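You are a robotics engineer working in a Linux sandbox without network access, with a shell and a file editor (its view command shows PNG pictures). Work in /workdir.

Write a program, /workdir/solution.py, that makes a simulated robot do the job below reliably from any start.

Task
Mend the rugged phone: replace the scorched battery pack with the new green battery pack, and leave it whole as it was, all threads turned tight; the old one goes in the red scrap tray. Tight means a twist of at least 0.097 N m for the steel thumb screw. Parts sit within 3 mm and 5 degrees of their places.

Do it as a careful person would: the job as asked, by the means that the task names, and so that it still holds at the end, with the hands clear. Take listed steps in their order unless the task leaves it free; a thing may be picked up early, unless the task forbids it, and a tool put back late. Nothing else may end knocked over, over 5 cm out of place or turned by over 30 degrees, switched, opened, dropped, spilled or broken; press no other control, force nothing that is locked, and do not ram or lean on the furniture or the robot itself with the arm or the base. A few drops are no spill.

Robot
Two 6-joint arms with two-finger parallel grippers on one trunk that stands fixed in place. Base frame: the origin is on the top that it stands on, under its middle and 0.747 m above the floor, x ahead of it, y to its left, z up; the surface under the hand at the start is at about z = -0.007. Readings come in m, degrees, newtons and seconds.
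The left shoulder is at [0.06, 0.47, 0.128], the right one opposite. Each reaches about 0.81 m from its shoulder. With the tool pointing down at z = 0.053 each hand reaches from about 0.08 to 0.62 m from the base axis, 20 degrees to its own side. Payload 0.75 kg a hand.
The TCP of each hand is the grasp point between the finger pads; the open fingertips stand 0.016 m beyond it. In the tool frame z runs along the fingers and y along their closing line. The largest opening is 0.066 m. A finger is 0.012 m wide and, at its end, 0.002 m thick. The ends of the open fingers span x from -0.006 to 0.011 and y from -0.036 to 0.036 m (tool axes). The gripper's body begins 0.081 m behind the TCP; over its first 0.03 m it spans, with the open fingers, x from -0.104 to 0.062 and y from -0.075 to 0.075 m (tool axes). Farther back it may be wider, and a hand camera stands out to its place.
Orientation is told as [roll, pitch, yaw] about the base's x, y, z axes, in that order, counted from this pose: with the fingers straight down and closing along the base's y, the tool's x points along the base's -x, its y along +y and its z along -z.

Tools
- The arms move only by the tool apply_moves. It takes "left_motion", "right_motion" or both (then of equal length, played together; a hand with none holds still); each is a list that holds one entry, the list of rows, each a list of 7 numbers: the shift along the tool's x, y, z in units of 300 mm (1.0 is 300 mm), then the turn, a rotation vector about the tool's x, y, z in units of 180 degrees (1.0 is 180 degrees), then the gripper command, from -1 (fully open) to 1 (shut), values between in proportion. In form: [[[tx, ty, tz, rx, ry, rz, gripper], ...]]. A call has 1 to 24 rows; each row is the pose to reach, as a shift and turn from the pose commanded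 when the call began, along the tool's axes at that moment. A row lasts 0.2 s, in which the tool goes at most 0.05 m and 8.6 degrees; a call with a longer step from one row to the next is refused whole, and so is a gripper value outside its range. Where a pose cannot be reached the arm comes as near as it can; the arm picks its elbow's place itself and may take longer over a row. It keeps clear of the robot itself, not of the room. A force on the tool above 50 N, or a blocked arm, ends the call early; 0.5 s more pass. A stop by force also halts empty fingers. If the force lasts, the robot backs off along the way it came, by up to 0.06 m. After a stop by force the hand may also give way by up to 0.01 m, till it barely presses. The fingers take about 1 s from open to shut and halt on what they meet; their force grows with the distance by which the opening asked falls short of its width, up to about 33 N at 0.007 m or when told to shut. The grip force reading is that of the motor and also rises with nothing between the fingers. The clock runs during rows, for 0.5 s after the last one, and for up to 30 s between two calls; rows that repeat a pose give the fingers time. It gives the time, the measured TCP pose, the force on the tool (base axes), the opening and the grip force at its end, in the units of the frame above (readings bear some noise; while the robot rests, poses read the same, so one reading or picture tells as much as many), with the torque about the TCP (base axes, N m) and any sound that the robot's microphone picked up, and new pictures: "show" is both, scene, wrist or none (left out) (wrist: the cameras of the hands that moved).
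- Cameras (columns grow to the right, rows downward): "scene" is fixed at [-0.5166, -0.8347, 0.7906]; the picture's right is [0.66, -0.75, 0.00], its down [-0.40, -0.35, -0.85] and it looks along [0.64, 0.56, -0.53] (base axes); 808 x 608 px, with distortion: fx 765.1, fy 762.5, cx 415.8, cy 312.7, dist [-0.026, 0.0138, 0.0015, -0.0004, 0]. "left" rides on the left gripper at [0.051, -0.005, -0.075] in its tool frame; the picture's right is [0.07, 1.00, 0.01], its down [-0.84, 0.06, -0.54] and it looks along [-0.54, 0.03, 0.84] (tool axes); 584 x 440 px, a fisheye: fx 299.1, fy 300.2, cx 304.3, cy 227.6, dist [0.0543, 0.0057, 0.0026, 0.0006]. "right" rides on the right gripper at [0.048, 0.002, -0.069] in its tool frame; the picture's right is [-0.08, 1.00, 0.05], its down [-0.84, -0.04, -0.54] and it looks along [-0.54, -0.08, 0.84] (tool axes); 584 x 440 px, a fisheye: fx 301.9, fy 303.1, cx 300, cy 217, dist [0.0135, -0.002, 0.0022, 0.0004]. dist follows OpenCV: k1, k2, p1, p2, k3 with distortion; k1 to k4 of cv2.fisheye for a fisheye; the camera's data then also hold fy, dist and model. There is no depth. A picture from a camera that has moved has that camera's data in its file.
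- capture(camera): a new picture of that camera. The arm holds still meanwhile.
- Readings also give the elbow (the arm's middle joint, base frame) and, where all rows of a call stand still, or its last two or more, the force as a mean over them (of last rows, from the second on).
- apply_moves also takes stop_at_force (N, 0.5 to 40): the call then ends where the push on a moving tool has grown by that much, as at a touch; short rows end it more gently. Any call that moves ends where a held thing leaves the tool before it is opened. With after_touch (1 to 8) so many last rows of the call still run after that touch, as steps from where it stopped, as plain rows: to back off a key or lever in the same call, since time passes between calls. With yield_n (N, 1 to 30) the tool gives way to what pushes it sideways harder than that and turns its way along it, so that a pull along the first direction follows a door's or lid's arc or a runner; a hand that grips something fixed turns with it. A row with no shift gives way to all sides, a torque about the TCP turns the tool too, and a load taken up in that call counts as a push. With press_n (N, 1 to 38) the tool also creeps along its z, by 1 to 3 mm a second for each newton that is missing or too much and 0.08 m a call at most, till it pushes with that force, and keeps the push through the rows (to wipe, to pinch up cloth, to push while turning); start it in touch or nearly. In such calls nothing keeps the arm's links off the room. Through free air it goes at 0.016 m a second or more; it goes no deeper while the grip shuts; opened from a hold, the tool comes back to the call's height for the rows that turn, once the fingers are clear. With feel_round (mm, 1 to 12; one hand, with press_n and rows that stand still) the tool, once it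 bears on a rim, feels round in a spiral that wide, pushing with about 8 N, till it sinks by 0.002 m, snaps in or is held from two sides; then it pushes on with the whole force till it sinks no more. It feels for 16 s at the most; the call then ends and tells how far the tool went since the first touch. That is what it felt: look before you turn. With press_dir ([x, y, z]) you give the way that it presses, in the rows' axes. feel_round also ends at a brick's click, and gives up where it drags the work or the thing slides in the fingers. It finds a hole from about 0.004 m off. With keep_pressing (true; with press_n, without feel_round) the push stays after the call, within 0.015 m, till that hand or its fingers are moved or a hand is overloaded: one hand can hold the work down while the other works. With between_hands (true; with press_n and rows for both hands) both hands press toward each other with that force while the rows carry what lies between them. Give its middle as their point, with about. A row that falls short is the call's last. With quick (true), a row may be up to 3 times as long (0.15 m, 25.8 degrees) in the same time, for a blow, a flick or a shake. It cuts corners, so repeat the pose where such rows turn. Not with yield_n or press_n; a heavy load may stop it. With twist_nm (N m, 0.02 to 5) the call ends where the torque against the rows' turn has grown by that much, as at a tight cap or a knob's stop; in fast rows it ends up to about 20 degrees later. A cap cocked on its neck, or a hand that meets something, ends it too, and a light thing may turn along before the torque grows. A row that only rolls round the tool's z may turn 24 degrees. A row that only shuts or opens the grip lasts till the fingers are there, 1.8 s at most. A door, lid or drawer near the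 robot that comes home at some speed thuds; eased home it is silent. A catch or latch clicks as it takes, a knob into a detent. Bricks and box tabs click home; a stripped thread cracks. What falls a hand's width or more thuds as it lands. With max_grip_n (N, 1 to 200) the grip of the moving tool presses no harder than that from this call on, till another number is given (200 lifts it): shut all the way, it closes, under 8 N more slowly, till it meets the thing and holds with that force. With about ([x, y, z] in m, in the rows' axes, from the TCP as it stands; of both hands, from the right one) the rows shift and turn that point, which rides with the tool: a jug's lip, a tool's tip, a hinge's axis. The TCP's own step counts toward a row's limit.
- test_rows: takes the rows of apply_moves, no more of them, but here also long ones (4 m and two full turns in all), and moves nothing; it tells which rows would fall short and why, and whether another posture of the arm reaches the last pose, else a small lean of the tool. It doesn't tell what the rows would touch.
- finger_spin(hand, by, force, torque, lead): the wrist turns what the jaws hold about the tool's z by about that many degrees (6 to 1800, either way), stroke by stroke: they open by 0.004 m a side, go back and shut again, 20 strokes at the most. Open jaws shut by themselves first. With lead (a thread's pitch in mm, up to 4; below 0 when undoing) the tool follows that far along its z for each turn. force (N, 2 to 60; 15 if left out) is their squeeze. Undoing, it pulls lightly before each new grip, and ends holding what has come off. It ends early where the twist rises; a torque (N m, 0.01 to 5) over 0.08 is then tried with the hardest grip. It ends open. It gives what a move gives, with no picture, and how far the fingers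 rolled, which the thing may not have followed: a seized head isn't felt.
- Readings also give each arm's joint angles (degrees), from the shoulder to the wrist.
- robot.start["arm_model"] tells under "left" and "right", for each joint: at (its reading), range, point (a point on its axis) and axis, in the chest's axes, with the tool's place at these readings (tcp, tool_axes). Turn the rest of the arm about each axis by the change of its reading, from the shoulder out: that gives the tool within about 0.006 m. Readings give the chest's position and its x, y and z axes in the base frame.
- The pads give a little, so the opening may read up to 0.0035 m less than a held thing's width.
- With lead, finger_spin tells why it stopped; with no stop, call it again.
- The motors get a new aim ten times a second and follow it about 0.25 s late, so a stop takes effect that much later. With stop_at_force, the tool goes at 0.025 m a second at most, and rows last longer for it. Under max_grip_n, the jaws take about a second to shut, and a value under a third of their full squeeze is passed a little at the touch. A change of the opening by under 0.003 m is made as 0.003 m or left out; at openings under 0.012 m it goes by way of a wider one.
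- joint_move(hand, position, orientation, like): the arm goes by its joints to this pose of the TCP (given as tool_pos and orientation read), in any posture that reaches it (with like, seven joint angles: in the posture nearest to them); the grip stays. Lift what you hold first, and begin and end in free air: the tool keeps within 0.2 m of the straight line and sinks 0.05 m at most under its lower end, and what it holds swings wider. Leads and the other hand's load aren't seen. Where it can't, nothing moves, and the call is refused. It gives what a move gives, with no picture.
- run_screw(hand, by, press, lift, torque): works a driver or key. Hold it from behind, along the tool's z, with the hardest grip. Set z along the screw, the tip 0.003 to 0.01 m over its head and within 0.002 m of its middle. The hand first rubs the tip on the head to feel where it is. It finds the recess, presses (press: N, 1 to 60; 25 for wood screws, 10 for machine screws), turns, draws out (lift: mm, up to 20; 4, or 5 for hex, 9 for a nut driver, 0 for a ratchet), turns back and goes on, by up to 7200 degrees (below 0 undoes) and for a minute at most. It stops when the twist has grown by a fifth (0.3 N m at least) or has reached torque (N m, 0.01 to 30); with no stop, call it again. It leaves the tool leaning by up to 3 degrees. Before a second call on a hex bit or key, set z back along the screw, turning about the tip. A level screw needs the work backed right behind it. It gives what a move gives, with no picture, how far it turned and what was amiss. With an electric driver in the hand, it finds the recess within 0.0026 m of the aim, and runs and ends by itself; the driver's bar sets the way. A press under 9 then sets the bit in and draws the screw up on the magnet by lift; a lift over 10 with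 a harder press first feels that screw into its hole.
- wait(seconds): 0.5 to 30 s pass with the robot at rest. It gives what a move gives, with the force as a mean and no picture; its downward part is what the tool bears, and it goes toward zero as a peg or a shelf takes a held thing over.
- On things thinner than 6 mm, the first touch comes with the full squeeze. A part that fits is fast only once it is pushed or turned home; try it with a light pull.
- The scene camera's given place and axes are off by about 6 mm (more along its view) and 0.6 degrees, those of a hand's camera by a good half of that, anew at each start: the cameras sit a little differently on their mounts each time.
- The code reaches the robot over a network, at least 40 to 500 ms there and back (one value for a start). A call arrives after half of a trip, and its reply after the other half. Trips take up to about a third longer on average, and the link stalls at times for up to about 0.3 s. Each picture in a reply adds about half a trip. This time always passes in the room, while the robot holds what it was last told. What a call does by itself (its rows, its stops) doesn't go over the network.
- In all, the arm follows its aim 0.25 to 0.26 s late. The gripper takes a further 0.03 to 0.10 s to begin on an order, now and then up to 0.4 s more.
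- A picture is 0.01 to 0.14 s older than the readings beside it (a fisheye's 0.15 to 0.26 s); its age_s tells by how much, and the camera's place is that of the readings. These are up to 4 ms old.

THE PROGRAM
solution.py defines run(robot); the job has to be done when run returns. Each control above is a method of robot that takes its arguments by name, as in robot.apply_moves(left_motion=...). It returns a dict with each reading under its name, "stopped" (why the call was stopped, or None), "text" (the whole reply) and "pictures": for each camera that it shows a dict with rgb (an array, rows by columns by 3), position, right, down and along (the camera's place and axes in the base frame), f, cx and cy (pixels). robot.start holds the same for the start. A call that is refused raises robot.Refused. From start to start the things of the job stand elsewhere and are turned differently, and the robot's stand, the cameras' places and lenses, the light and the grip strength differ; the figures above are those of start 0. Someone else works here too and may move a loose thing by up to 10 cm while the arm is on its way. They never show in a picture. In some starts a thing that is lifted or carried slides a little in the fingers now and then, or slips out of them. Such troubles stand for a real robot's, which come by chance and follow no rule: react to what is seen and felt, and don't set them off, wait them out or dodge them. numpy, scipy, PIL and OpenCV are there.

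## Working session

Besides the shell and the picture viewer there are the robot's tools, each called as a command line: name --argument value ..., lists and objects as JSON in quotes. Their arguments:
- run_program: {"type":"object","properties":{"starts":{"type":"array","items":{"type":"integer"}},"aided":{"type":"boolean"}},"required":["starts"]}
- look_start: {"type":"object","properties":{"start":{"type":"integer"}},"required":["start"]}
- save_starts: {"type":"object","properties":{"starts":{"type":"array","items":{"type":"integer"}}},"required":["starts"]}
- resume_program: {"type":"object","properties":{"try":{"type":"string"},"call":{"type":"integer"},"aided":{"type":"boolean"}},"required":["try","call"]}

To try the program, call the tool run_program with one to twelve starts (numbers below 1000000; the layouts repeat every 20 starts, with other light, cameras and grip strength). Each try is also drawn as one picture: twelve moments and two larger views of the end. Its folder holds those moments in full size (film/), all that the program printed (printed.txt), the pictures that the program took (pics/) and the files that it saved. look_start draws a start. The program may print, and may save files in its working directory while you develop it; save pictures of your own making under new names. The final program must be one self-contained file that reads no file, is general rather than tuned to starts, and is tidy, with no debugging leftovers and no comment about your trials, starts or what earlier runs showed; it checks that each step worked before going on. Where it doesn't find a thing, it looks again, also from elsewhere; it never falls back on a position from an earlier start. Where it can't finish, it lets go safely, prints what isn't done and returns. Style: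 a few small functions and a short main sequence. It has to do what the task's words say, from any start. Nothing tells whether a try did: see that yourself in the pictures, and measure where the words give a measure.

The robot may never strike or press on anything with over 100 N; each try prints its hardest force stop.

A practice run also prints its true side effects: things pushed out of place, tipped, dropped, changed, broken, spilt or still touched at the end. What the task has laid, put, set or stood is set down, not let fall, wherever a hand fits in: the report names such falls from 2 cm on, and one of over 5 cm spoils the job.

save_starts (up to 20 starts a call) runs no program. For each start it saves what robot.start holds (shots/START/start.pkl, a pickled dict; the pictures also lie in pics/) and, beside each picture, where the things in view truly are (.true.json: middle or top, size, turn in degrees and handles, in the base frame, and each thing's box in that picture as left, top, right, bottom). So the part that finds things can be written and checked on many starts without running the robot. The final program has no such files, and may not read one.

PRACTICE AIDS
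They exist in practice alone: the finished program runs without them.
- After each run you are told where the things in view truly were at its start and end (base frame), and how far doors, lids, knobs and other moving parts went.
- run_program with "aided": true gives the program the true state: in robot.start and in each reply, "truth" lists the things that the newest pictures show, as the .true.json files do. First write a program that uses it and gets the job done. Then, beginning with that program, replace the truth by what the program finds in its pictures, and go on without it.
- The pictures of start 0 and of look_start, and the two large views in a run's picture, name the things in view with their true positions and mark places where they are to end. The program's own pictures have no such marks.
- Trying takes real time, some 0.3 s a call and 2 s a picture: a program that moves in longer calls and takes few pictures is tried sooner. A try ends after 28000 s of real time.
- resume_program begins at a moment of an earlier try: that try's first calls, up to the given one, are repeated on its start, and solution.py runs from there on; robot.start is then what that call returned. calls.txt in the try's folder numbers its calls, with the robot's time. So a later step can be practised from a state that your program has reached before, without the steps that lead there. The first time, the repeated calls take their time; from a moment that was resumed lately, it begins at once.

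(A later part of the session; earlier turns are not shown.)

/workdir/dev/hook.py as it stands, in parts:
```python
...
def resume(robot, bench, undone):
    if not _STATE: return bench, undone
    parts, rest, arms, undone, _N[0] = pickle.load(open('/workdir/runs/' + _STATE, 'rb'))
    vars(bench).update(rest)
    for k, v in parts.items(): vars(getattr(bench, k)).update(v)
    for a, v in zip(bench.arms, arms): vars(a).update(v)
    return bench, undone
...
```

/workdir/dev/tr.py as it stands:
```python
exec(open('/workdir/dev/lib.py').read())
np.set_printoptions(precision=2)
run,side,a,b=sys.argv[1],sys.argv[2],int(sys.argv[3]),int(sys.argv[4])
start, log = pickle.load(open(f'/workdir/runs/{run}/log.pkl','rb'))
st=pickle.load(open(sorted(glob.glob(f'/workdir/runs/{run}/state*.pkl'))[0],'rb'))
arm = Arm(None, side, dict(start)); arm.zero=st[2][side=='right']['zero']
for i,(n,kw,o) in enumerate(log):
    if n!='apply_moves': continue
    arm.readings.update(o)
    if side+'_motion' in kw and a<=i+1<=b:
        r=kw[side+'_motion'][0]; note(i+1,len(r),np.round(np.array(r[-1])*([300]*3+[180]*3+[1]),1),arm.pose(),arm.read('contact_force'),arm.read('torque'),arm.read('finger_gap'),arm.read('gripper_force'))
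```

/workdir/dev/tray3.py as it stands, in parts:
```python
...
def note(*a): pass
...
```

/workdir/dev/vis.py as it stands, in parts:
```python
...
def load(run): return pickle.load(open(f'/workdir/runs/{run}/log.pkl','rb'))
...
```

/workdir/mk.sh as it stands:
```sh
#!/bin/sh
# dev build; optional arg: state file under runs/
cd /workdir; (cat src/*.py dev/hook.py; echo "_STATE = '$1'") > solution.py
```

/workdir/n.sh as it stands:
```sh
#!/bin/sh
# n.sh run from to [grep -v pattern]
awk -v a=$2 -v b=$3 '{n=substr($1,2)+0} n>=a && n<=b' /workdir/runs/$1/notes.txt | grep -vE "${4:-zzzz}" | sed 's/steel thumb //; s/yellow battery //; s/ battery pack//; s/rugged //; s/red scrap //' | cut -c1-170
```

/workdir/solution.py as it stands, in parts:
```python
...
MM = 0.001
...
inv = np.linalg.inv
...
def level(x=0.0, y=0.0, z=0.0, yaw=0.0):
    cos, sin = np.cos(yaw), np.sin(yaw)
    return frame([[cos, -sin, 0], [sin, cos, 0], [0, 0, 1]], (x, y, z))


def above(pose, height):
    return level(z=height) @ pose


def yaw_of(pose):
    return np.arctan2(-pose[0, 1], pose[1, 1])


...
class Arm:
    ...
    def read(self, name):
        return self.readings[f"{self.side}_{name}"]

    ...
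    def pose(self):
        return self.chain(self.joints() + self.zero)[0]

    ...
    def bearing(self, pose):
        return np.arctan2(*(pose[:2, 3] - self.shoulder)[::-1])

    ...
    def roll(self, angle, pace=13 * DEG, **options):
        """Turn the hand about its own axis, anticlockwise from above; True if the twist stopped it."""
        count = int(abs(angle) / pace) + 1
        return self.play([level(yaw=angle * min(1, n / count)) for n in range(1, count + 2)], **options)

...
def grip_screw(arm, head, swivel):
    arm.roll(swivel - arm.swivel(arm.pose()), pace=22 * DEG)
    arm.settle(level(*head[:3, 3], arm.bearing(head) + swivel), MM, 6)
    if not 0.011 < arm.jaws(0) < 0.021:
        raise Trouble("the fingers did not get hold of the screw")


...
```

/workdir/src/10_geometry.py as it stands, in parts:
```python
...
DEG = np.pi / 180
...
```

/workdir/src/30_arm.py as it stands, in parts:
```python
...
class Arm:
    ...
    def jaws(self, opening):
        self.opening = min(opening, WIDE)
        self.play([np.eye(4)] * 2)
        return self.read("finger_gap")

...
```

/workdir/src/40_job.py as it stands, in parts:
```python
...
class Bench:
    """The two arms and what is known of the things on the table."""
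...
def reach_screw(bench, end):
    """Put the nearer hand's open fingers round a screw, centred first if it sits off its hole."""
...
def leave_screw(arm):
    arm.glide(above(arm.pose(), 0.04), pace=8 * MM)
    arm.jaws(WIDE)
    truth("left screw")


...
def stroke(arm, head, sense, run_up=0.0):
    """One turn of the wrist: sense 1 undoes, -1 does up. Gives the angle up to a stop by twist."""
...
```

run_program --starts '[403,406,408,409,415,416,418,419,402,404,410,412]' --aided true

```text
start 403: the program ran to its end; ended at 1383 s after 744 calls; force stops 0; side effects: none; picture: runs/045_start403/film.png
truly, at the start (base frame, m): new green battery pack middle [0.368, 0.026, 0.003], turned 19.0 degrees; yellow battery cover middle [0.301, -0.12, 0.024], turned -93.0 degrees; steel thumb screw middle [0.304, -0.068, 0.028], turned -10.0 degrees; steel thumb screw middle [0.299, -0.171, 0.027], turned 38.0 degrees; red scrap tray top [0.254, -0.348, 0.001], turned -100.0 degrees; new white screen middle [0.403, 0.514, 0.018], turned -69.0 degrees; screenless blue phone middle [0.315, 0.48, 0.021], turned -69.0 degrees; ribbed parts rest middle [0.362, 0.498, 0.007], turned -69.0 degrees; red press pad middle [0.19, 0.636, 0.002], turned -143.0 degrees; red scrap tray middle [0.254, -0.348, 0.012], turned -100.0 degrees; leaflet middle [0.595, 0.729, 0.139], turned -93.0 degrees; rugged phone middle [0.302, -0.108, 0.012], turned -93.0 degrees; leaflet middle [0.541, -0.051, 0.139], turned -94.0 degrees
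truly, at the end (base frame, m): yellow battery cover middle [0.302, -0.119, 0.024], turned -92.0 degrees; steel thumb screw middle [0.304, -0.068, 0.027], turned -101.0 degrees; steel thumb screw middle [0.299, -0.171, 0.027], turned -57.0 degrees; scorched battery pack middle [0.258, -0.347, 0.007], turned 79.0 degrees; red scrap tray top [0.254, -0.348, 0.001], turned -100.0 degrees; red scrap tray middle [0.254, -0.348, 0.012], turned -100.0 degrees; screenless blue phone middle [0.315, 0.48, 0.021], turned -69.0 degrees; ribbed parts rest middle [0.362, 0.498, 0.007], turned -69.0 degrees; new white screen middle [0.403, 0.514, 0.018], turned -69.0 degrees; rugged phone middle [0.302, -0.108, 0.012], turned -93.0 degrees; red press pad middle [0.19, 0.636, 0.002], turned -143.0 degrees; leaflet middle [0.541, -0.051, 0.139], turned -94.0 degrees
Trouble: stopped in row 12 (left hand): the held thing left the tool; the commanded pose is now the measured one
Trouble: stopped in row 6 (right hand): the held thing left the tool; the commanded pose is now the measured one
Trouble: stopped in row 7 (right hand): the held thing left the tool; the commanded pose is now the measured one
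The phone is mended.

start 406: the program ran to its end; ended at 1162 s after 710 calls; force stops 0; side effects: none; picture: runs/045_start406/film.png
truly, at the start (base frame, m): new green battery pack middle [0.101, 0.222, 0.005], turned 63.0 degrees; yellow battery cover middle [0.299, -0.01, 0.027], turned -84.0 degrees; steel thumb screw middle [0.293, 0.046, 0.032], turned 139.0 degrees; steel thumb screw middle [0.305, -0.066, 0.031], turned -5.0 degrees; red scrap tray top [0.294, -0.252, 0.002], turned -71.0 degrees; rugged phone middle [0.298, 0.003, 0.014], turned -84.0 degrees; leaflet middle [0.521, -0.068, 0.124], turned -77.0 degrees; red scrap tray middle [0.294, -0.252, 0.012], turned -71.0 degrees
truly, at the end (base frame, m): yellow battery cover middle [0.299, -0.011, 0.027], turned -84.0 degrees; steel thumb screw middle [0.293, 0.046, 0.03], turned -112.0 degrees; steel thumb screw middle [0.304, -0.066, 0.03], turned -13.0 degrees; scorched battery pack middle [0.294, -0.249, 0.008], turned -70.0 degrees; red scrap tray top [0.294, -0.252, 0.002], turned -71.0 degrees; red scrap tray middle [0.294, -0.252, 0.012], turned -71.0 degrees; screenless blue phone middle [0.241, 0.522, 0.022], turned -46.0 degrees; ribbed parts rest middle [0.275, 0.555, 0.008], turned -46.0 degrees; new white screen middle [0.306, 0.585, 0.019], turned -46.0 degrees; rugged phone middle [0.298, 0.003, 0.014], turned -84.0 degrees; red press pad middle [0.075, 0.677, 0.003], turned -122.0 degrees; leaflet middle [0.521, -0.068, 0.124], turned -77.0 degrees
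Trouble: the new pack has moved
The phone is mended.

start 408: the program ran to its end; ended at 1215 s after 784 calls; force stops 0; side effects: none; picture: runs/045_start408/film.png
truly, at the start (base frame, m): new green battery pack middle [0.242, 0.271, 0.002], turned 103.0 degrees; yellow battery cover middle [0.298, 0.057, 0.022], turned -83.0 degrees; steel thumb screw middle [0.292, 0.107, 0.025], turned 172.0 degrees; steel thumb screw middle [0.304, 0.006, 0.025], turned -83.0 degrees; red scrap tray top [0.312, -0.171, 0.0], turned -75.0 degrees; leaflet middle [0.518, 0.16, 0.12], turned -84.0 degrees; rugged phone middle [0.296, 0.068, 0.01], turned -83.0 degrees; red scrap tray middle [0.312, -0.171, 0.01], turned -75.0 degrees; new white screen middle [0.315, 0.598, 0.016], turned -107.0 degrees
truly, at the end (base frame, m): yellow battery cover middle [0.298, 0.057, 0.022], turned -83.0 degrees; steel thumb screw middle [0.292, 0.107, 0.025], turned -57.0 degrees; steel thumb screw middle [0.304, 0.006, 0.025], turned -169.0 degrees; scorched battery pack middle [0.314, -0.167, 0.006], turned -74.0 degrees; red scrap tray top [0.312, -0.17, 0.0], turned -75.0 degrees; red scrap tray middle [0.312, -0.17, 0.01], turned -75.0 degrees; new white screen middle [0.315, 0.598, 0.016], turned -107.0 degrees; ribbed parts rest middle [0.271, 0.611, 0.005], turned -107.0 degrees; screenless blue phone middle [0.222, 0.625, 0.019], turned -107.0 degrees; rugged phone middle [0.297, 0.068, 0.01], turned -83.0 degrees; leaflet middle [0.518, 0.16, 0.12], turned -84.0 degrees
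Trouble: stopped in row 4 (left hand): the held thing left the tool; the commanded pose is now the measured one
The phone is mended.

start 409: the program ran to its end; ended at 1360 s after 780 calls; force stops 0; side effects: none; picture: runs/045_start409/film.png
truly, at the start (base frame, m): new green battery pack middle [0.223, 0.171, 0.003], turned 99.0 degrees; yellow battery cover middle [0.358, 0.06, 0.023], turned -83.0 degrees; steel thumb screw middle [0.353, 0.109, 0.025], turned -83.0 degrees; steel thumb screw middle [0.364, 0.011, 0.027], turned -34.0 degrees; red scrap tray top [0.382, -0.156, 0.001], turned -83.0 degrees; red scrap tray middle [0.382, -0.156, 0.011], turned -83.0 degrees; rugged phone middle [0.357, 0.071, 0.011], turned -83.0 degrees; leaflet middle [0.544, 0.212, 0.135], turned -73.0 degrees
truly, at the end (base frame, m): yellow battery cover middle [0.359, 0.061, 0.023], turned -83.0 degrees; steel thumb screw middle [0.353, 0.109, 0.025], turned -48.0 degrees; steel thumb screw middle [0.364, 0.011, 0.025], turned -176.0 degrees; scorched battery pack middle [0.382, -0.153, 0.006], turned -82.0 degrees; red scrap tray top [0.382, -0.156, 0.001], turned -83.0 degrees; screenless blue phone middle [0.228, 0.594, 0.019], turned -74.0 degrees; red scrap tray middle [0.382, -0.156, 0.011], turned -83.0 degrees; ribbed parts rest middle [0.278, 0.608, 0.006], turned -74.0 degrees; new white screen middle [0.322, 0.621, 0.017], turned -74.0 degrees; leaflet middle [0.544, 0.212, 0.135], turned -73.0 degrees; rugged phone middle [0.357, 0.071, 0.011], turned -83.0 degrees
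The phone is mended.

start 415: the program ran to its end; ended at 1266 s after 798 calls; force stops 0; side effects: none; picture: runs/045_start415/film.png
truly, at the start (base frame, m): new green battery pack middle [0.133, 0.108, 0.002], turned 122.0 degrees; yellow battery cover middle [0.362, 0.046, 0.023], turned -96.0 degrees; steel thumb screw middle [0.367, 0.095, 0.026], turned 125.0 degrees; steel thumb screw middle [0.357, -0.004, 0.026], turned 175.0 degrees; red scrap tray top [0.324, -0.187, 0.001], turned -83.0 degrees; rugged phone middle [0.363, 0.057, 0.011], turned -96.0 degrees; red scrap tray middle [0.324, -0.187, 0.011], turned -83.0 degrees; leaflet middle [0.58, 0.044, 0.13], turned -91.0 degrees
truly, at the end (base frame, m): yellow battery cover middle [0.362, 0.045, 0.023], turned -96.0 degrees; steel thumb screw middle [0.367, 0.095, 0.025], turned 49.0 degrees; steel thumb screw middle [0.357, -0.004, 0.025], turned 98.0 degrees; scorched battery pack middle [0.323, -0.185, 0.006], turned -82.0 degrees; red scrap tray top [0.324, -0.187, 0.001], turned -83.0 degrees; red scrap tray middle [0.324, -0.187, 0.011], turned -83.0 degrees; screenless blue phone middle [0.397, 0.593, 0.019], turned -65.0 degrees; rugged phone middle [0.363, 0.057, 0.011], turned -96.0 degrees; ribbed parts rest middle [0.444, 0.615, 0.006], turned -65.0 degrees; new white screen middle [0.486, 0.634, 0.016], turned -65.0 degrees
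Trouble: stopped in row 10 (left hand): the held thing left the tool; the commanded pose is now the measured one
The phone is mended.

start 416: the program ran to its end; ended at 1336 s after 696 calls; force stops 0; side effects: none; picture: runs/045_start416/film.png
truly, at the start (base frame, m): new green battery pack middle [0.227, -0.173, 0.005], turned 105.0 degrees; yellow battery cover middle [0.323, -0.151, 0.026], turned -93.0 degrees; steel thumb screw middle [0.326, -0.1, 0.029], turned -111.0 degrees; steel thumb screw middle [0.32, -0.202, 0.029], turned -118.0 degrees; red scrap tray top [0.28, -0.38, 0.003], turned -113.0 degrees; new white screen middle [0.357, 0.473, 0.018], turned -53.0 degrees; ribbed parts rest middle [0.322, 0.446, 0.008], turned -53.0 degrees; screenless blue phone middle [0.283, 0.417, 0.02], turned -53.0 degrees; red press pad middle [0.272, 0.641, 0.004], turned -120.0 degrees; red scrap tray middle [0.28, -0.38, 0.014], turned -113.0 degrees; leaflet middle [0.623, 0.696, 0.122], turned -93.0 degrees; rugged phone middle [0.324, -0.139, 0.014], turned -93.0 degrees; black pressure bar middle [0.251, 0.831, 0.005], turned -95.0 degrees; leaflet middle [0.532, -0.085, 0.122], turned -98.0 degrees
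truly, at the end (base frame, m): yellow battery cover middle [0.322, -0.152, 0.026], turned -93.0 degrees; steel thumb screw middle [0.326, -0.1, 0.029], turned 159.0 degrees; steel thumb screw middle [0.32, -0.202, 0.029], turned 153.0 degrees; scorched battery pack middle [0.28, -0.382, 0.009], turned -111.0 degrees; red scrap tray top [0.281, -0.38, 0.003], turned -113.0 degrees; screenless blue phone middle [0.283, 0.417, 0.02], turned -53.0 degrees; red scrap tray middle [0.281, -0.38, 0.014], turned -113.0 degrees; ribbed parts rest middle [0.322, 0.446, 0.008], turned -53.0 degrees; new white screen middle [0.357, 0.473, 0.018], turned -53.0 degrees; rugged phone middle [0.324, -0.14, 0.014], turned -93.0 degrees; red press pad middle [0.272, 0.641, 0.004], turned -120.0 degrees; leaflet middle [0.532, -0.085, 0.122], turned -98.0 degrees
The phone is mended.

start 418: the program ran to its end; ended at 1088 s after 646 calls; force stops 0; side effects: none; picture: runs/045_start418/film.png
truly, at the start (base frame, m): new green battery pack middle [0.158, 0.016, 0.0], turned 128.0 degrees; yellow battery cover middle [0.258, -0.087, 0.022], turned -93.0 degrees; steel thumb screw middle [0.261, -0.033, 0.026], turned 72.0 degrees; steel thumb screw middle [0.255, -0.141, 0.025], turned -93.0 degrees; red scrap tray top [0.215, -0.316, -0.002], turned -104.0 degrees; leaflet middle [0.449, -0.02, 0.136], turned -92.0 degrees; rugged phone middle [0.259, -0.075, 0.009], turned -93.0 degrees; red scrap tray middle [0.215, -0.316, 0.008], turned -104.0 degrees
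truly, at the end (base frame, m): yellow battery cover middle [0.258, -0.086, 0.022], turned -93.0 degrees; steel thumb screw middle [0.261, -0.033, 0.025], turned -17.0 degrees; steel thumb screw middle [0.255, -0.141, 0.025], turned 161.0 degrees; scorched battery pack middle [0.217, -0.314, 0.004], turned -106.0 degrees; red scrap tray top [0.215, -0.316, -0.002], turned -104.0 degrees; screenless blue phone middle [0.259, 0.452, 0.015], turned -62.0 degrees; red scrap tray middle [0.215, -0.316, 0.008], turned -104.0 degrees; ribbed parts rest middle [0.306, 0.477, 0.003], turned -62.0 degrees; new white screen middle [0.348, 0.5, 0.013], turned -62.0 degrees; rugged phone middle [0.259, -0.075, 0.009], turned -94.0 degrees; red press pad middle [0.15, 0.68, -0.001], turned -107.0 degrees; leaflet middle [0.449, -0.02, 0.136], turned -92.0 degrees
The phone is mended.

start 419: the program ran to its end; ended at 1210 s after 702 calls; force stops 0; side effects: none; picture: runs/045_start419/film.png
truly, at the start (base frame, m): new green battery pack middle [0.151, 0.276, -0.003], turned -132.0 degrees; yellow battery cover middle [0.258, 0.01, 0.02], turned -88.0 degrees; steel thumb screw middle [0.256, 0.066, 0.022], turned -88.0 degrees; steel thumb screw middle [0.26, -0.047, 0.023], turned -88.0 degrees; red scrap tray top [0.238, -0.223, -0.006], turned -99.0 degrees; leaflet middle [0.458, 0.075, 0.125], turned -94.0 degrees; rugged phone middle [0.257, 0.023, 0.006], turned -88.0 degrees; red scrap tray middle [0.238, -0.223, 0.005], turned -99.0 degrees
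truly, at the end (base frame, m): yellow battery cover middle [0.258, 0.011, 0.02], turned -87.0 degrees; steel thumb screw middle [0.256, 0.066, 0.023], turned 159.0 degrees; steel thumb screw middle [0.26, -0.047, 0.022], turned 169.0 degrees; scorched battery pack middle [0.24, -0.22, 0.0], turned -97.0 degrees; red scrap tray top [0.238, -0.223, -0.006], turned -99.0 degrees; red scrap tray middle [0.238, -0.223, 0.004], turned -99.0 degrees; screenless blue phone middle [0.166, 0.61, 0.011], turned -70.0 degrees; ribbed parts rest middle [0.21, 0.626, -0.001], turned -70.0 degrees; new white screen middle [0.249, 0.64, 0.008], turned -70.0 degrees; leaflet middle [0.458, 0.075, 0.125], turned -94.0 degrees; rugged phone middle [0.257, 0.023, 0.006], turned -88.0 degrees
The phone is mended.

start 402: the program ran to its end; ended at 1360 s after 779 calls; force stops 0; side effects: none; picture: runs/045_start402/film.png
truly, at the start (base frame, m): new green battery pack middle [0.228, 0.104, 0.006], turned 67.0 degrees; yellow battery cover middle [0.367, -0.034, 0.028], turned -94.0 degrees; steel thumb screw middle [0.371, 0.022, 0.032], turned 110.0 degrees; steel thumb screw middle [0.363, -0.089, 0.031], turned -94.0 degrees; red scrap tray top [0.344, -0.254, 0.003], turned -107.0 degrees; rugged phone middle [0.368, -0.021, 0.015], turned -94.0 degrees; red scrap tray middle [0.344, -0.254, 0.014], turned -107.0 degrees; leaflet middle [0.593, -0.113, 0.138], turned -92.0 degrees; screenless blue phone middle [0.356, 0.498, 0.021], turned -83.0 degrees
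truly, at the end (base frame, m): yellow battery cover middle [0.367, -0.034, 0.028], turned -94.0 degrees; steel thumb screw middle [0.371, 0.022, 0.031], turned 36.0 degrees; steel thumb screw middle [0.362, -0.089, 0.031], turned 153.0 degrees; scorched battery pack middle [0.346, -0.253, 0.01], turned -106.0 degrees; red scrap tray top [0.344, -0.254, 0.003], turned -107.0 degrees; red scrap tray middle [0.344, -0.254, 0.014], turned -107.0 degrees; screenless blue phone middle [0.356, 0.498, 0.021], turned -83.0 degrees; ribbed parts rest middle [0.407, 0.504, 0.008], turned -83.0 degrees; new white screen middle [0.452, 0.51, 0.019], turned -83.0 degrees; rugged phone middle [0.368, -0.021, 0.015], turned -94.0 degrees; leaflet middle [0.593, -0.113, 0.138], turned -92.0 degrees
The phone is mended.

start 404: the program ran to its end; ended at 1086 s after 703 calls; force stops 0; side effects: none; picture: runs/045_start404/film.png
truly, at the start (base frame, m): new green battery pack middle [0.173, 0.112, 0.003], turned 85.0 degrees; yellow battery cover middle [0.332, -0.151, 0.023], turned -91.0 degrees; steel thumb screw middle [0.333, -0.101, 0.026], turned -86.0 degrees; steel thumb screw middle [0.331, -0.201, 0.026], turned -91.0 degrees; red scrap tray top [0.294, -0.381, 0.001], turned -73.0 degrees; screenless blue phone middle [0.358, 0.413, 0.019], turned -84.0 degrees; new white screen middle [0.46, 0.423, 0.016], turned -84.0 degrees; red scrap tray middle [0.294, -0.381, 0.012], turned -73.0 degrees; ribbed parts rest middle [0.412, 0.418, 0.006], turned -84.0 degrees; red press pad middle [0.197, 0.561, 0.002], turned -54.0 degrees; leaflet middle [0.601, 0.706, 0.135], turned -91.0 degrees; rugged phone middle [0.332, -0.139, 0.011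], turned -91.0 degrees; leaflet middle [0.575, -0.083, 0.135], turned -90.0 degrees
truly, at the end (base frame, m): yellow battery cover middle [0.331, -0.15, 0.023], turned -91.0 degrees; steel thumb screw middle [0.333, -0.1, 0.026], turned 129.0 degrees; steel thumb screw middle [0.33, -0.201, 0.026], turned 91.0 degrees; scorched battery pack middle [0.296, -0.378, 0.007], turned -74.0 degrees; red scrap tray top [0.294, -0.381, 0.001], turned -73.0 degrees; red scrap tray middle [0.294, -0.381, 0.012], turned -73.0 degrees; screenless blue phone middle [0.358, 0.413, 0.019], turned -84.0 degrees; ribbed parts rest middle [0.412, 0.418, 0.006], turned -84.0 degrees; new white screen middle [0.46, 0.423, 0.016], turned -84.0 degrees; red press pad middle [0.197, 0.561, 0.002], turned -54.0 degrees; rugged phone middle [0.332, -0.139, 0.011], turned -91.0 degrees; leaflet middle [0.575, -0.083, 0.135], turned -90.0 degrees
The phone is mended.

start 410: the program ran to its end; ended at 1208 s after 712 calls; force stops 0; side effects: none; picture: runs/045_start410/film.png
truly, at the start (base frame, m): new green battery pack middle [0.156, 0.209, -0.003], turned 137.0 degrees; yellow battery cover middle [0.241, -0.019, 0.02], turned -96.0 degrees; steel thumb screw middle [0.248, 0.038, 0.025], turned 132.0 degrees; steel thumb screw middle [0.235, -0.076, 0.023], turned -96.0 degrees; red scrap tray top [0.182, -0.237, -0.005], turned -98.0 degrees; leaflet middle [0.44, 0.006, 0.128], turned -96.0 degrees; rugged phone middle [0.243, -0.006, 0.007], turned -96.0 degrees; red scrap tray middle [0.182, -0.237, 0.005], turned -98.0 degrees; new white screen middle [0.298, 0.53, 0.011], turned -146.0 degrees
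truly, at the end (base frame, m): yellow battery cover middle [0.241, -0.019, 0.02], turned -97.0 degrees; steel thumb screw middle [0.247, 0.038, 0.023], turned -61.0 degrees; steel thumb screw middle [0.234, -0.076, 0.023], turned 68.0 degrees; scorched battery pack middle [0.183, -0.236, 0.001], turned -98.0 degrees; red scrap tray top [0.182, -0.237, -0.005], turned -98.0 degrees; red scrap tray middle [0.182, -0.237, 0.005], turned -98.0 degrees; new white screen middle [0.298, 0.53, 0.011], turned -146.0 degrees; ribbed parts rest middle [0.273, 0.567, 0.0], turned -146.0 degrees; screenless blue phone middle [0.245, 0.608, 0.013], turned -146.0 degrees; rugged phone middle [0.242, -0.006, 0.007], turned -97.0 degrees; leaflet middle [0.44, 0.006, 0.128], turned -96.0 degrees; red press pad middle [0.214, 0.719, -0.004], turned -136.0 degrees
The phone is mended.

start 412: the program ran to its end; ended at 1417 s after 905 calls; force stops 0; side effects: none; picture: runs/045_start412/film.png
truly, at the start (base frame, m): new green battery pack middle [0.149, 0.221, -0.001], turned 134.0 degrees; yellow battery cover middle [0.328, 0.062, 0.021], turned -93.0 degrees; steel thumb screw middle [0.331, 0.117, 0.025], turned 167.0 degrees; steel thumb screw middle [0.325, 0.008, 0.024], turned 67.0 degrees; red scrap tray top [0.279, -0.181, -0.004], turned -75.0 degrees; red scrap tray middle [0.279, -0.181, 0.007], turned -75.0 degrees; rugged phone middle [0.329, 0.075, 0.008], turned -93.0 degrees; leaflet middle [0.529, 0.073, 0.118], turned -82.0 degrees
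truly, at the end (base frame, m): yellow battery cover middle [0.328, 0.063, 0.021], turned -93.0 degrees; steel thumb screw middle [0.332, 0.117, 0.024], turned -65.0 degrees; steel thumb screw middle [0.325, 0.008, 0.024], turned 106.0 degrees; scorched battery pack middle [0.281, -0.178, 0.003], turned -78.0 degrees; red scrap tray top [0.28, -0.181, -0.004], turned -76.0 degrees; red scrap tray middle [0.28, -0.181, 0.007], turned -76.0 degrees; screenless blue phone middle [0.303, 0.64, 0.014], turned -76.0 degrees; rugged phone middle [0.329, 0.075, 0.008], turned -94.0 degrees; ribbed parts rest middle [0.355, 0.653, 0.001], turned -76.0 degrees; new white screen middle [0.402, 0.665, 0.011], turned -76.0 degrees; leaflet middle [0.529, 0.073, 0.118], turned -82.0 degrees
Trouble: stopped in row 3 (left hand): the held thing left the tool; the commanded pose is now the measured one
Trouble: the phone still hung on the cover
Trouble: the scorched pack has moved
Trouble: stopped in row 12 (right hand): the held thing left the tool; the commanded pose is now the measured one
The phone is mended.
```

```bash
cd /workdir && for r in runs/04[45]_*; do echo "$(basename $r): $(grep -E 'stroke -1 [0-9]|TROUBLE stopped' $r/notes.txt | sed 's/<.*>//' | awk '{if($2=="stroke") printf "%d/%s ", $4, $5; else printf "slip%s ", $1}')"; done; ./n.sh 045_start412 270 470 'see |hold|lower|head|stroke|phone <|place|TEXT' | head -50
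```

```text
044_start300: 80/0.18 24/0.27 49/0.23 10/0.34 
044_start301: 119/0.32 7/0.17 9/0.14 115/0.25 30/0.28 
044_start302: slip[722] slip[745] 5/0.24 41/0.22 10/0.18 10/0.23 62/0.33 11/0.22 
044_start304: slip[418] slip[455] 84/0.22 9/0.3 79/0.2 5/0.27 
044_start305: 29/0.28 8/0.21 29/0.34 8/0.22 
044_start307: 31/0.22 19/0.31 55/0.27 5/0.33 
044_start310: slip[340] 155/0.38 14/0.3 156/0.33 15/0.26 
044_start311: 136/0.32 4/0.14 147/0.23 7/0.27 
044_start312: 54/0.37 3/0.29 51/0.26 4/0.34 
044_start313: slip[282] 113/0.27 4/0.3 104/0.36 4/0.28 
044_start314: 91/0.27 6/0.39 106/0.31 3/0.35 
044_start317: 16/0.32 21/0.23 48/0.18 13/0.29 
045_start402: 45/0.35 3/0.33 59/0.35 3/0.4 
045_start403: slip[387] slip[626] 33/0.27 11/0.25 slip[706] 39/0.28 18/0.23 
045_start404: 82/0.21 7/0.22 92/0.31 12/0.29 
045_start406: 43/0.19 63/0.32 7/0.23 159/0.33 3/0.53 
045_start408: 20/0.15 slip[688] 110/0.19 20/0.15 155/0.22 25/0.29 
045_start409: 134/0.16 7/0.25 132/0.27 5/0.19 
045_start410: 152/0.33 12/0.17 158/0.32 19/0.29 
045_start412: slip[305] slip[549] 54/0.27 3/0.16 57/0.27 3/0.25 
045_start415: slip[467] 16/0.38 3/0.42 39/0.31 3/0.31 
045_start416: 133/0.17 14/0.18 124/0.22 9/0.22 
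045_start418: 33/0.29 4/0.21 7/0.15 33/0.3 3/0.3 
045_start419: 116/0.33 8/0.19 117/0.25 8/0.3 
[281]    TRUE left screw cover [(0.328, 0.062, 0.021, -94.0, 0)]
[281]    TRUE left screw screw [(0.332, 0.117, 0.028, 50.0, 0), (0.325, 0.008, 0.028, -78.0, 0)]
[281] === next ['take the cover off'] t 534.6
[299] grasp <-0.7 -0.5 -0.8|-0.1 0.5 -0.0>
[304] lift 0.007903 [-0.4  -0.99]
[305] TROUBLE stopped in row 3 (left hand): the held thing left the tool; the commanded pose is now the measured one
[306]    TRUE trouble screw [(0.331, 0.117, 0.028, 49.0, 0), (0.324, 0.008, 0.028, -69.0, 0)]
[306]    TRUE trouble phone [(0.328, 0.075, 0.008, -93.0, 0)]
[331] grasp <-0.3 -0.2 -0.7|-0.1 -0.0 -0.1>
[337] lift 0.007271 [3.53 3.03]
[346]    TRUE released cover [(0.327, 0.063, 0.021, -94.0, 0)]
[346]    TRUE released screw [(0.331, 0.117, 0.028, 48.0, 0), (0.324, 0.008, 0.028, -70.0, 0)]
[384]    TRUE left screw cover [(0.328, 0.062, 0.021, -93.0, 0)]
[384]    TRUE left screw screw [(0.331, 0.117, 0.028, 48.0, 0), (0.324, 0.008, 0.028, -68.0, 0)]
[384]    TRUE left screw phone [(0.328, 0.075, 0.008, -94.0, 0)]
[422]    TRUE left screw cover [(0.329, 0.062, 0.021, -93.0, 0)]
[422]    TRUE left screw screw [(0.332, 0.117, 0.028, 106.0, 0), (0.325, 0.008, 0.028, -67.0, 0)]
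[422]    TRUE left screw phone [(0.329, 0.075, 0.008, -93.0, 0)]
[422] TROUBLE the phone still hung on the cover
[446] grasp <-0.1 -0.0 -0.6|-0.3 0.3 0.0>
[451] lift 0.007086 [-0.16 -0.16]
[453]    TRUE picked cover [(0.329, 0.062, 0.034, -93.0, 0)]
[453]    TRUE picked screw [(0.332, 0.117, 0.037, 106.0, 0), (0.325, 0.008, 0.037, -67.0, 0)]
[467]    TRUE released cover [(0.176, 0.095, -0.002, -93.0, 0)]
[467]    TRUE released screw [(0.179, 0.151, 0.006, 105.0, 0), (0.172, 0.041, 0.006, -67.0, 0)]
[467]    TRUE released scorched [(0.328, 0.062, 0.017, -94.0, 0)]
[467] === next ['put the scorched pack in the tray'] t 768.2
```

```bash
cd /workdir && cat > dev/tq.py <<'E'
import glob,sys,pickle,numpy as np
for d in sorted(x for k in sys.argv[1].split(',') for x in glob.glob(f'runs/{k}_*')):
    st,log=pickle.load(open(d+'/log.pkl','rb')); out=[]; free={}
    for i,(n,kw,o) in enumerate(log):
        if 'twist_nm' in kw:
            s='left' if 'left_motion' in kw else 'right'
            if kw[s+'_motion'][0][-1][5]<0: continue
            t=lambda k: log[k][2][s+'_torque'][2]; j=lambda k: log[k][2][s+'_joint angles'][6]
            if not o['stopped']: free.setdefault(s,[]).append(t(i))
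            elif 'torque' in o['stopped']: out.append('%s%d:%d,%d>%d(%d)'%(s[0],abs(j(i)-j(i-1)),100*t(i-1),100*t(i),100*t(i+1),abs(j(i+1)-j(i)))); txt=o['stopped']
            else: out.append('slip')
    print(d[-3:],{k[0]:int(100*np.median(v)) for k,v in free.items()},' '.join(out))
print(txt)
E
python dev/tq.py 044,045
```

```text
300 {'r': 8} r80:-4,-23>18(10) r25:13,-14>27(10) r49:2,-23>23(11) r9:-6,-25>34(10)
301 {'r': 11} r120:-10,-17>32(10) r8:-10,-20>17(10) r10:-5,-14>14(11) r115:5,-16>25(11) r30:2,-9>28(10)
302 {'r': 11, 'l': 10} slip slip l5:-2,-18>24(10) l41:9,-18>22(10) l10:-5,-25>18(10) l10:-10,-10>23(10) r62:-7,-21>33(10) r10:-8,-17>22(10)
304 {'r': 6} r84:-6,-20>22(10) r10:-9,-26>30(10) r78:-9,-23>20(11) r5:-6,-32>27(10)
305 {'r': 7} r29:-4,-24>28(10) r8:0,-18>21(10) r29:-9,-21>34(10) r9:-6,-15>22(10)
307 {'r': 10, 'l': 8} l31:-9,-24>22(10) l19:-2,-32>31(10) r55:0,-28>27(10) r6:-8,-30>33(10)
310 {'r': 8, 'l': 9} l155:-11,-28>38(10) l13:-8,-32>30(10) r155:0,-21>33(10) r15:-14,-20>26(10)
311 {'r': 7, 'l': 11} l135:-4,-20>32(10) l4:-1,-21>14(11) r146:-4,-19>23(10) r6:-3,-27>27(10)
312 {'l': 10} l54:-7,-19>37(10) l3:-10,-26>28(10) l50:-5,-28>26(10) l4:-13,-40>34(9)
313 {'r': 9} r113:-11,-25>27(10) r4:-4,-23>30(10) r104:0,-20>36(10) r4:-8,-18>28(10)
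314 {'r': 8, 'l': 9} l92:-9,-23>27(10) l7:8,-37>39(10) r106:-6,-22>31(10) r3:0,-35>35(10)
317 {'r': 8, 'l': 8} l16:-10,-24>32(10) l20:-3,-16>23(10) r47:-12,-16>18(11) r13:-8,-28>28(10)
402 {'r': 12, 'l': 10} l44:-9,-28>35(10) l3:-8,-30>33(9) r58:-5,-28>35(10) r3:-4,-30>40(10)
403 {'r': 11} slip r34:-5,-18>27(10) r10:-4,-13>25(10) slip r39:0,-17>28(10) r18:-9,-14>23(10)
404 {'r': 9} r82:-5,-22>21(10) r8:-6,-30>22(10) r92:-3,-17>31(10) r11:-6,-9>28(10)
406 {'r': 11, 'l': 7} l43:-11,-19>19(10) l64:-7,-22>32(10) l7:9,-24>23(10) r158:-4,-3>33(10) r4:-14,-42>53(9)
408 {'l': 10} l21:0,-25>15(10) slip l109:5,-16>19(10) l21:-1,-17>15(10) l155:-6,-13>22(11) l26:-8,-23>28(10)
409 {'l': 8} l135:-3,-21>16(10) l7:1,-33>25(10) l132:-6,-23>27(10) l5:1,-21>19(10)
410 {'r': 9, 'l': 11} l151:-10,-17>33(10) l12:-8,-24>17(10) r158:-3,-25>32(10) r19:6,-32>28(10)
412 {'l': 9} l53:-5,-13>27(10) l4:-8,-21>16(10) l57:-11,-16>27(10) l4:-9,-14>25(11)
415 {'r': 11, 'l': 7} l16:-10,-27>38(10) l3:-6,-30>42(10) r39:0,-28>31(10) r3:-8,-26>31(10)
416 {'r': 7} r133:6,-13>17(11) r14:-2,-8>18(11) r124:-4,-18>22(10) r9:-5,-15>22(10)
418 {'r': 8} r33:-3,-23>28(10) r3:2,-26>21(10) r8:4,-9>15(11) r33:-2,-32>30(10) r3:-9,-28>30(10)
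419 {'r': 11, 'l': 9} l117:-5,-23>33(10) l8:5,-17>19(10) r117:-2,-23>25(10) r9:-6,-27>30(10)
stopped in row 3 (right hand): the torque grew by the amount asked; the commanded pose is now the measured one
```

```bash
cd /workdir && python - <<'E'
import json,glob
f=sorted(glob.glob('shots/0/pics/*.true.json'))[-1]
d=json.load(open(f)); d=d if isinstance(d,list) else list(d.values())[0]
print([t for t in d if 'screw' in str(t.get('name'))][:1])
E
grep "=== next" runs/045_start416/notes.txt | tail -5;  grep "=== next" runs/045_start408/notes.txt | tail -5; cp dev/x.py dev/x_loop.py; cat > dev/x.py <<'E'


def _yaw(robot, arm, end):
    robot.capture(camera=arm.side)
    return sorted(_TRUTH['steel thumb screw'], key=lambda s: s[1])[-1 if end > 0 else 0][3]
def _run(robot):
    global TWIST
    bench = Bench(robot); bench, _ = resume(robot, bench, [])
    for end in (1, -1):
        TWIST = 0.11
        arm, head = reach_screw(bench, end)
        n = 0
        for k in range(22):
            y0 = _yaw(robot, arm, end)
            try: t = stroke(arm, head, -1)
            except Trouble: t = -1; arm.jaws(0.03); leave_screw(arm); arm, head = reach_screw(bench, end)
            note('R', end, TWIST, 'turned', t / DEG, 'screw', (y0 - _yaw(robot, arm, end) + 90) % 360 - 90)
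            n += t < np.inf
            if n >= 4: TWIST = 0.17
            if n >= 6: TWIST = 0.25
            if n >= 8: break
        leave_screw(arm)
E
```

```text
[469] === next ['start the right screw'] t 844
[535] === next ['tighten the left screw'] t 966.6
[631] === next ['tighten the right screw'] t 1190
[689] === next ['check the cover'] t 1324
[691] === next [] t 1328
[543] === next ['start the right screw'] t 805.2
[598] === next ['tighten the left screw'] t 897.5
[719] === next ['tighten the right screw'] t 1113
[777] === next ['check the cover'] t 1206
[780] === next [] t 1209Traceback (most recent call last):
  File "<stdin>", line 4, in <module>
TypeError: 'float' object is not iterable
```

```bash
cd /workdir && ./mk.sh 045_start416/state535.pkl && cat dev/x.py >> solution.py && python -c "import solution"; python - <<'E'
import json,glob,re
f=sorted(glob.glob('/workdir/shots/0/pics/*.true.json'))[-1]
s=json.dumps(json.load(open(f))); i=s.index('thumb'); print(s[i-20:i+330])
E
```

```text
]}, {"name": "steel thumb screw", "centre": [0.331, -0.122, 0.023], "size": [0.017, 0.017, 0.025], "yaw": 157.0, "tilt": 0, "foot_top_z": [0.01, 0.035], "box": [422, 343, 433, 352]}, {"name": "steel thumb screw", "centre": [0.322, -0.225, 0.024], "size": [0.017, 0.017, 0.025], "yaw": -164.0, "tilt": 0, "foot_top_z": [0.011, 0.036], "box": [466, 367
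```

resume_program --try "045_start416" --call 535 --aided true

```text
start 416: the program ran to its end; ended at 1639 s after 396 calls; force stops 0; side effects: none; picture: runs/046_start416/film.png
truly, at the start (base frame, m): new green battery pack middle [0.227, -0.173, 0.005], turned 105.0 degrees; yellow battery cover middle [0.323, -0.151, 0.026], turned -93.0 degrees; steel thumb screw middle [0.326, -0.1, 0.029], turned -111.0 degrees; steel thumb screw middle [0.32, -0.202, 0.029], turned -118.0 degrees; red scrap tray top [0.28, -0.38, 0.003], turned -113.0 degrees; new white screen middle [0.357, 0.473, 0.018], turned -53.0 degrees; ribbed parts rest middle [0.322, 0.446, 0.008], turned -53.0 degrees; screenless blue phone middle [0.283, 0.417, 0.02], turned -53.0 degrees; red press pad middle [0.272, 0.641, 0.004], turned -120.0 degrees; red scrap tray middle [0.28, -0.38, 0.014], turned -113.0 degrees; leaflet middle [0.623, 0.696, 0.122], turned -93.0 degrees; rugged phone middle [0.324, -0.139, 0.014], turned -93.0 degrees; black pressure bar middle [0.251, 0.831, 0.005], turned -95.0 degrees; leaflet middle [0.532, -0.085, 0.122], turned -98.0 degrees
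truly, at the end (base frame, m): yellow battery cover middle [0.323, -0.152, 0.026], turned -93.0 degrees; steel thumb screw middle [0.326, -0.1, 0.029], turned 155.0 degrees; steel thumb screw middle [0.32, -0.202, 0.029], turned 125.0 degrees; scorched battery pack middle [0.28, -0.382, 0.009], turned -111.0 degrees; red scrap tray top [0.281, -0.38, 0.003], turned -113.0 degrees; rugged phone middle [0.324, -0.139, 0.014], turned -93.0 degrees; screenless blue phone middle [0.283, 0.417, 0.02], turned -53.0 degrees; red scrap tray middle [0.281, -0.38, 0.014], turned -113.0 degrees; ribbed parts rest middle [0.322, 0.446, 0.008], turned -53.0 degrees; leaflet middle [0.532, -0.085, 0.122], turned -98.0 degrees; new white screen middle [0.357, 0.473, 0.018], turned -53.0 degrees; red press pad middle [0.272, 0.641, 0.004], turned -120.0 degrees
```

```bash
cd /workdir && grep -E " R |TEXT" runs/046_start416/notes.txt | cut -c1-110 | awk '{$1=""; printf "%s;", $0}' | sed 's/turned//g; s/ R//g'; echo; python dev/tq.py 046
```

```text
 1 0.11  inf screw 158; 1 0.11  inf screw 151; 1 0.11  inf screw 159; 1 0.11  inf screw 161; 1 0.11  inf screw 157; 1 0.11  inf screw 159; 1 0.11  inf screw 161; 1 0.11  inf screw 160; 1 0.11  inf screw 155; 1 0.11  inf screw 156; 1 0.11  inf screw 160; 1 0.11  inf screw 159; 1 0.11  inf screw 160; 1 0.11  inf screw 159; 1 0.11  inf screw 159; 1 0.11  123.2 screw 119; 1 0.11  14.15 screw 1; 1 0.11  42.45 screw 1; 1 0.11  15.43 screw 0; 1 0.17  45.37 screw 1; 1 0.17  107.5 screw 2; 1 0.25  inf screw 1; -1 0.11  inf screw 155; -1 0.11  inf screw 159; -1 0.11  inf screw 161; -1 0.11  inf screw 158; -1 0.11  inf screw 152; -1 0.11  inf screw 157; -1 0.11  inf screw 160; -1 0.11  inf screw 159; -1 0.11  125.2 screw 116; -1 0.11  42.01 screw 2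; -1 0.11  12.26 screw 1; -1 0.11  14.78 screw 0; -1 0.17  inf screw 2; -1 0.17  44.18 screw 0; TEXT ['stopped in row 12 (right hand): the held thing left the tool; the commanded pose is now the measu; -1 0.17  -57.3 screw 1; -1 0.25  inf screw 17; -1 0.25  inf screw 1; -1 0.25  inf screw 1; -1 0.25  inf screw 2; -1 0.25  inf screw 1; -1 0.25  inf screw 1; -1 0.25  inf screw 1;
416 {'r': 8} r122:-4,-16>21(10) r14:-7,-15>21(10) r42:6,-17>12(11) r15:3,-8>14(11) r45:-1,-11>21(10) r107:-4,-10>18(10) r125:-2,-17>24(10) r41:6,-16>22(10) r12:-4,-17>22(10) r15:-2,-14>18(10) r43:1,-12>10(11) slip
stopped in row 5 (right hand): the torque grew by the amount asked; the commanded pose is now the measured one
```

```bash
cd /workdir && grep -E " R |stroke" runs/046_start416/notes.txt | tail -32 | sed 's/turned.*screw/screw/' | cut -c1-90 | paste - - | cut -c1-130; n=$(grep -E "screw 17" runs/046_start416/notes.txt | tr -d '[]' | cut -d' ' -f1); python dev/tr.py 046_start416 right $((n-535-6)) $((n-535+8)) | cut -c1-150
```

```text
[780] R -1 0.11 screw 157	[784] stroke -1 inf <2.4 -0.2 0.8|0.1 -0.5 -42.0> 0.1 0.0147
[786] R -1 0.11 screw 160	[790] stroke -1 inf <1.9 -0.1 0.9|0.3 -0.5 -42.2> 0.08 0.0147
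[792] R -1 0.11 screw 159	[798] stroke -1 125.2 <1.7 0.1 0.7|-0.1 -0.5 -18.0> 0.24 0.0147
[800] R -1 0.11 screw 116	[809] stroke -1 42.01 <2.5 0.8 0.7|-0.4 0.4 65.3> 0.22 0.015
[811] R -1 0.11 screw 2	[818] stroke -1 12.26 <1.6 1.6 0.6|0.3 0.6 95.7> 0.22 0.015
[820] R -1 0.11 screw 1	[831] stroke -1 14.78 <1.7 -4.8 3.2|-0.5 0.6 92.0> 0.18 0.0134
[833] R -1 0.11 screw 0	[843] stroke -1 inf <2.0 0.4 1.5|-0.6 0.0 -41.2> 0.16 0.0147
[845] R -1 0.17 screw 2	[856] stroke -1 44.18 <2.7 1.7 0.7|0.0 0.2 62.9> 0.1 0.015
[858] R -1 0.17 screw 0	[878] R -1 0.17 screw 1
[886] stroke -1 inf <1.7 0.1 -1.2|-0.0 -0.6 -41.5> 0.24 0.015	[888] R -1 0.25 screw 17
[894] stroke -1 inf <-0.3 1.3 -0.6|-0.5 0.0 -41.4> 0.19 0.015	[896] R -1 0.25 screw 1
[900] stroke -1 inf <-3.5 3.8 -1.1|-0.4 1.0 -41.6> 0.16 0.0125	[902] R -1 0.25 screw 1
[906] stroke -1 inf <-0.6 1.6 -0.3|-0.4 0.2 -41.7> 0.18 0.0147	[908] R -1 0.25 screw 2
[912] stroke -1 inf <1.0 -0.1 0.2|-0.5 -0.5 -41.3> 0.26 0.0147	[914] R -1 0.25 screw 1
[918] stroke -1 inf <1.2 0.1 0.3|-0.4 -0.4 -41.6> 0.29 0.0147	[920] R -1 0.25 screw 1
[924] stroke -1 inf <0.3 1.0 0.1|-0.5 -0.0 -41.6> 0.25 0.0147	[926] R -1 0.25 screw 1Traceback (most recent call last):
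  File "/workdir/dev/tr.py", line 5, in <module>
    st=pickle.load(open(sorted(glob.glob(f'/workdir/runs/{run}/state*.pkl'))[0],'rb'))
                        ~~~~~~~~~~~~~~~~~~~~~~~~~~~~~~~~~~~~~~~~~~~~~~~~~~~~^^^
IndexError: list index out of range
```

```bash
cd /workdir && cat > dev/x.py <<'E'


def _yaw(robot, arm, end):
    robot.capture(camera=arm.side)
    return sorted(_TRUTH['steel thumb screw'], key=lambda s: s[1])[-1 if end > 0 else 0][3]
def _run(robot):
    bench = Bench(robot); bench, _ = resume(robot, bench, [])
    for end in (1, -1):
        arm, head = reach_screw(bench, end)
        for dz, dx in [(2, 0), (0, 0), (-2, 0), (0, 4), (-2, 4)] * 3:
            y0 = _yaw(robot, arm, end)
            sw = 60 * DEG
            try:
                grip_screw(arm, level(*head[:3, 3], arm.bearing(head) + sw) @ level(dx * MM, 0, dz * MM), sw)
                p = inv(level(*head[:3, 3], yaw_of(arm.pose()))) @ arm.pose(); T = []
                for k in range(4):
                    arm.roll(-10 * DEG, pace=5.1 * DEG); T.append(arm.read('torque')[2])
                g = arm.read('finger_gap'), arm.read('gripper_force')
                arm.jaws(0.03)
                note('R', end, dz, dx, p, T, g, 'screw', (y0 - _yaw(robot, arm, end) + 90) % 360 - 90)
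            except Trouble as t: note('R', end, dz, dx, 'trouble'); arm.jaws(0.03); leave_screw(arm); arm, head = reach_screw(bench, end)
        if end == -1:
            grip_screw(arm, above(head, -1.5 * MM), 30 * DEG)
            y0 = _yaw(robot, arm, end); T = []
            for s in [1] * 14 + [-1] * 20:
                arm.roll(s * 6 * DEG, pace=3.1 * DEG); T.append('%d:%d' % (((y0 - _yaw(robot, arm, end) + 180) % 360 - 180), 100 * arm.read('torque')[2]))
            note('R ramp', *T); arm.jaws(0.03)
        leave_screw(arm)
E
./mk.sh 045_start416/state689.pkl && cat dev/x.py >> solution.py && python -c "import solution"
```

```text
(no output)
```

resume_program --try "045_start416" --call 689 --aided true

```text
start 416: the program crashed; ended at 1871 s after 423 calls; force stops 0; side effects: the hand isn't clear of mend cover; picture: runs/047_start416/film.png
truly, at the start (base frame, m): new green battery pack middle [0.227, -0.173, 0.005], turned 105.0 degrees; yellow battery cover middle [0.323, -0.151, 0.026], turned -93.0 degrees; steel thumb screw middle [0.326, -0.1, 0.029], turned -111.0 degrees; steel thumb screw middle [0.32, -0.202, 0.029], turned -118.0 degrees; red scrap tray top [0.28, -0.38, 0.003], turned -113.0 degrees; new white screen middle [0.357, 0.473, 0.018], turned -53.0 degrees; ribbed parts rest middle [0.322, 0.446, 0.008], turned -53.0 degrees; screenless blue phone middle [0.283, 0.417, 0.02], turned -53.0 degrees; red press pad middle [0.272, 0.641, 0.004], turned -120.0 degrees; red scrap tray middle [0.28, -0.38, 0.014], turned -113.0 degrees; leaflet middle [0.623, 0.696, 0.122], turned -93.0 degrees; rugged phone middle [0.324, -0.139, 0.014], turned -93.0 degrees; black pressure bar middle [0.251, 0.831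, 0.005], turned -95.0 degrees; leaflet middle [0.532, -0.085, 0.122], turned -98.0 degrees
truly, at the end (base frame, m): yellow battery cover middle [0.322, -0.151, 0.026], turned -93.0 degrees; steel thumb screw middle [0.325, -0.099, 0.029], turned 132.0 degrees; steel thumb screw middle [0.32, -0.202, 0.029], turned 91.0 degrees; scorched battery pack middle [0.28, -0.382, 0.009], turned -111.0 degrees; red scrap tray top [0.281, -0.38, 0.003], turned -113.0 degrees; rugged phone middle [0.323, -0.139, 0.014], turned -93.0 degrees; red scrap tray middle [0.281, -0.38, 0.014], turned -113.0 degrees; screenless blue phone middle [0.283, 0.417, 0.02], turned -53.0 degrees; ribbed parts rest middle [0.322, 0.446, 0.008], turned -53.0 degrees; leaflet middle [0.532, -0.085, 0.122], turned -98.0 degrees; new white screen middle [0.357, 0.473, 0.018], turned -53.0 degrees; red press pad middle [0.272, 0.641, 0.004], turned -120.0 degrees
Traceback (most recent call last):
  File "solution.py", line 1244, in run
    try: _run(spy); truth('end')
         ~~~~^^^^^
  File "solution.py", line 1278, in _run
    arm.roll(s * 6 * DEG, pace=3.1 * DEG); T.append('%d:%d' % (((y0 - _yaw(robot, arm, end) + 180) % 360 - 180), 100 * arm.read('torque')[2]))
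    ~~~~~~~~^^^^^^^^^^^^^^^^^^^^^^^^^^^^^
  File "solution.py", line 590, in roll
    return self.play([level(yaw=angle * min(1, n / count)) for n in range(1, count + 2)], **options)
           ~~~~~~~~~^^^^^^^^^^^^^^^^^^^^^^^^^^^^^^^^^^^^^^^^^^^^^^^^^^^^^^^^^^^^^^^^^^^^^^^^^^^^^^^^
  File "solution.py", line 495, in play
    raise Trouble(reply["stopped"])
<run_path>.Trouble: stopped in row 3 (right hand): the held thing left the tool; the commanded pose is now the measured one
```

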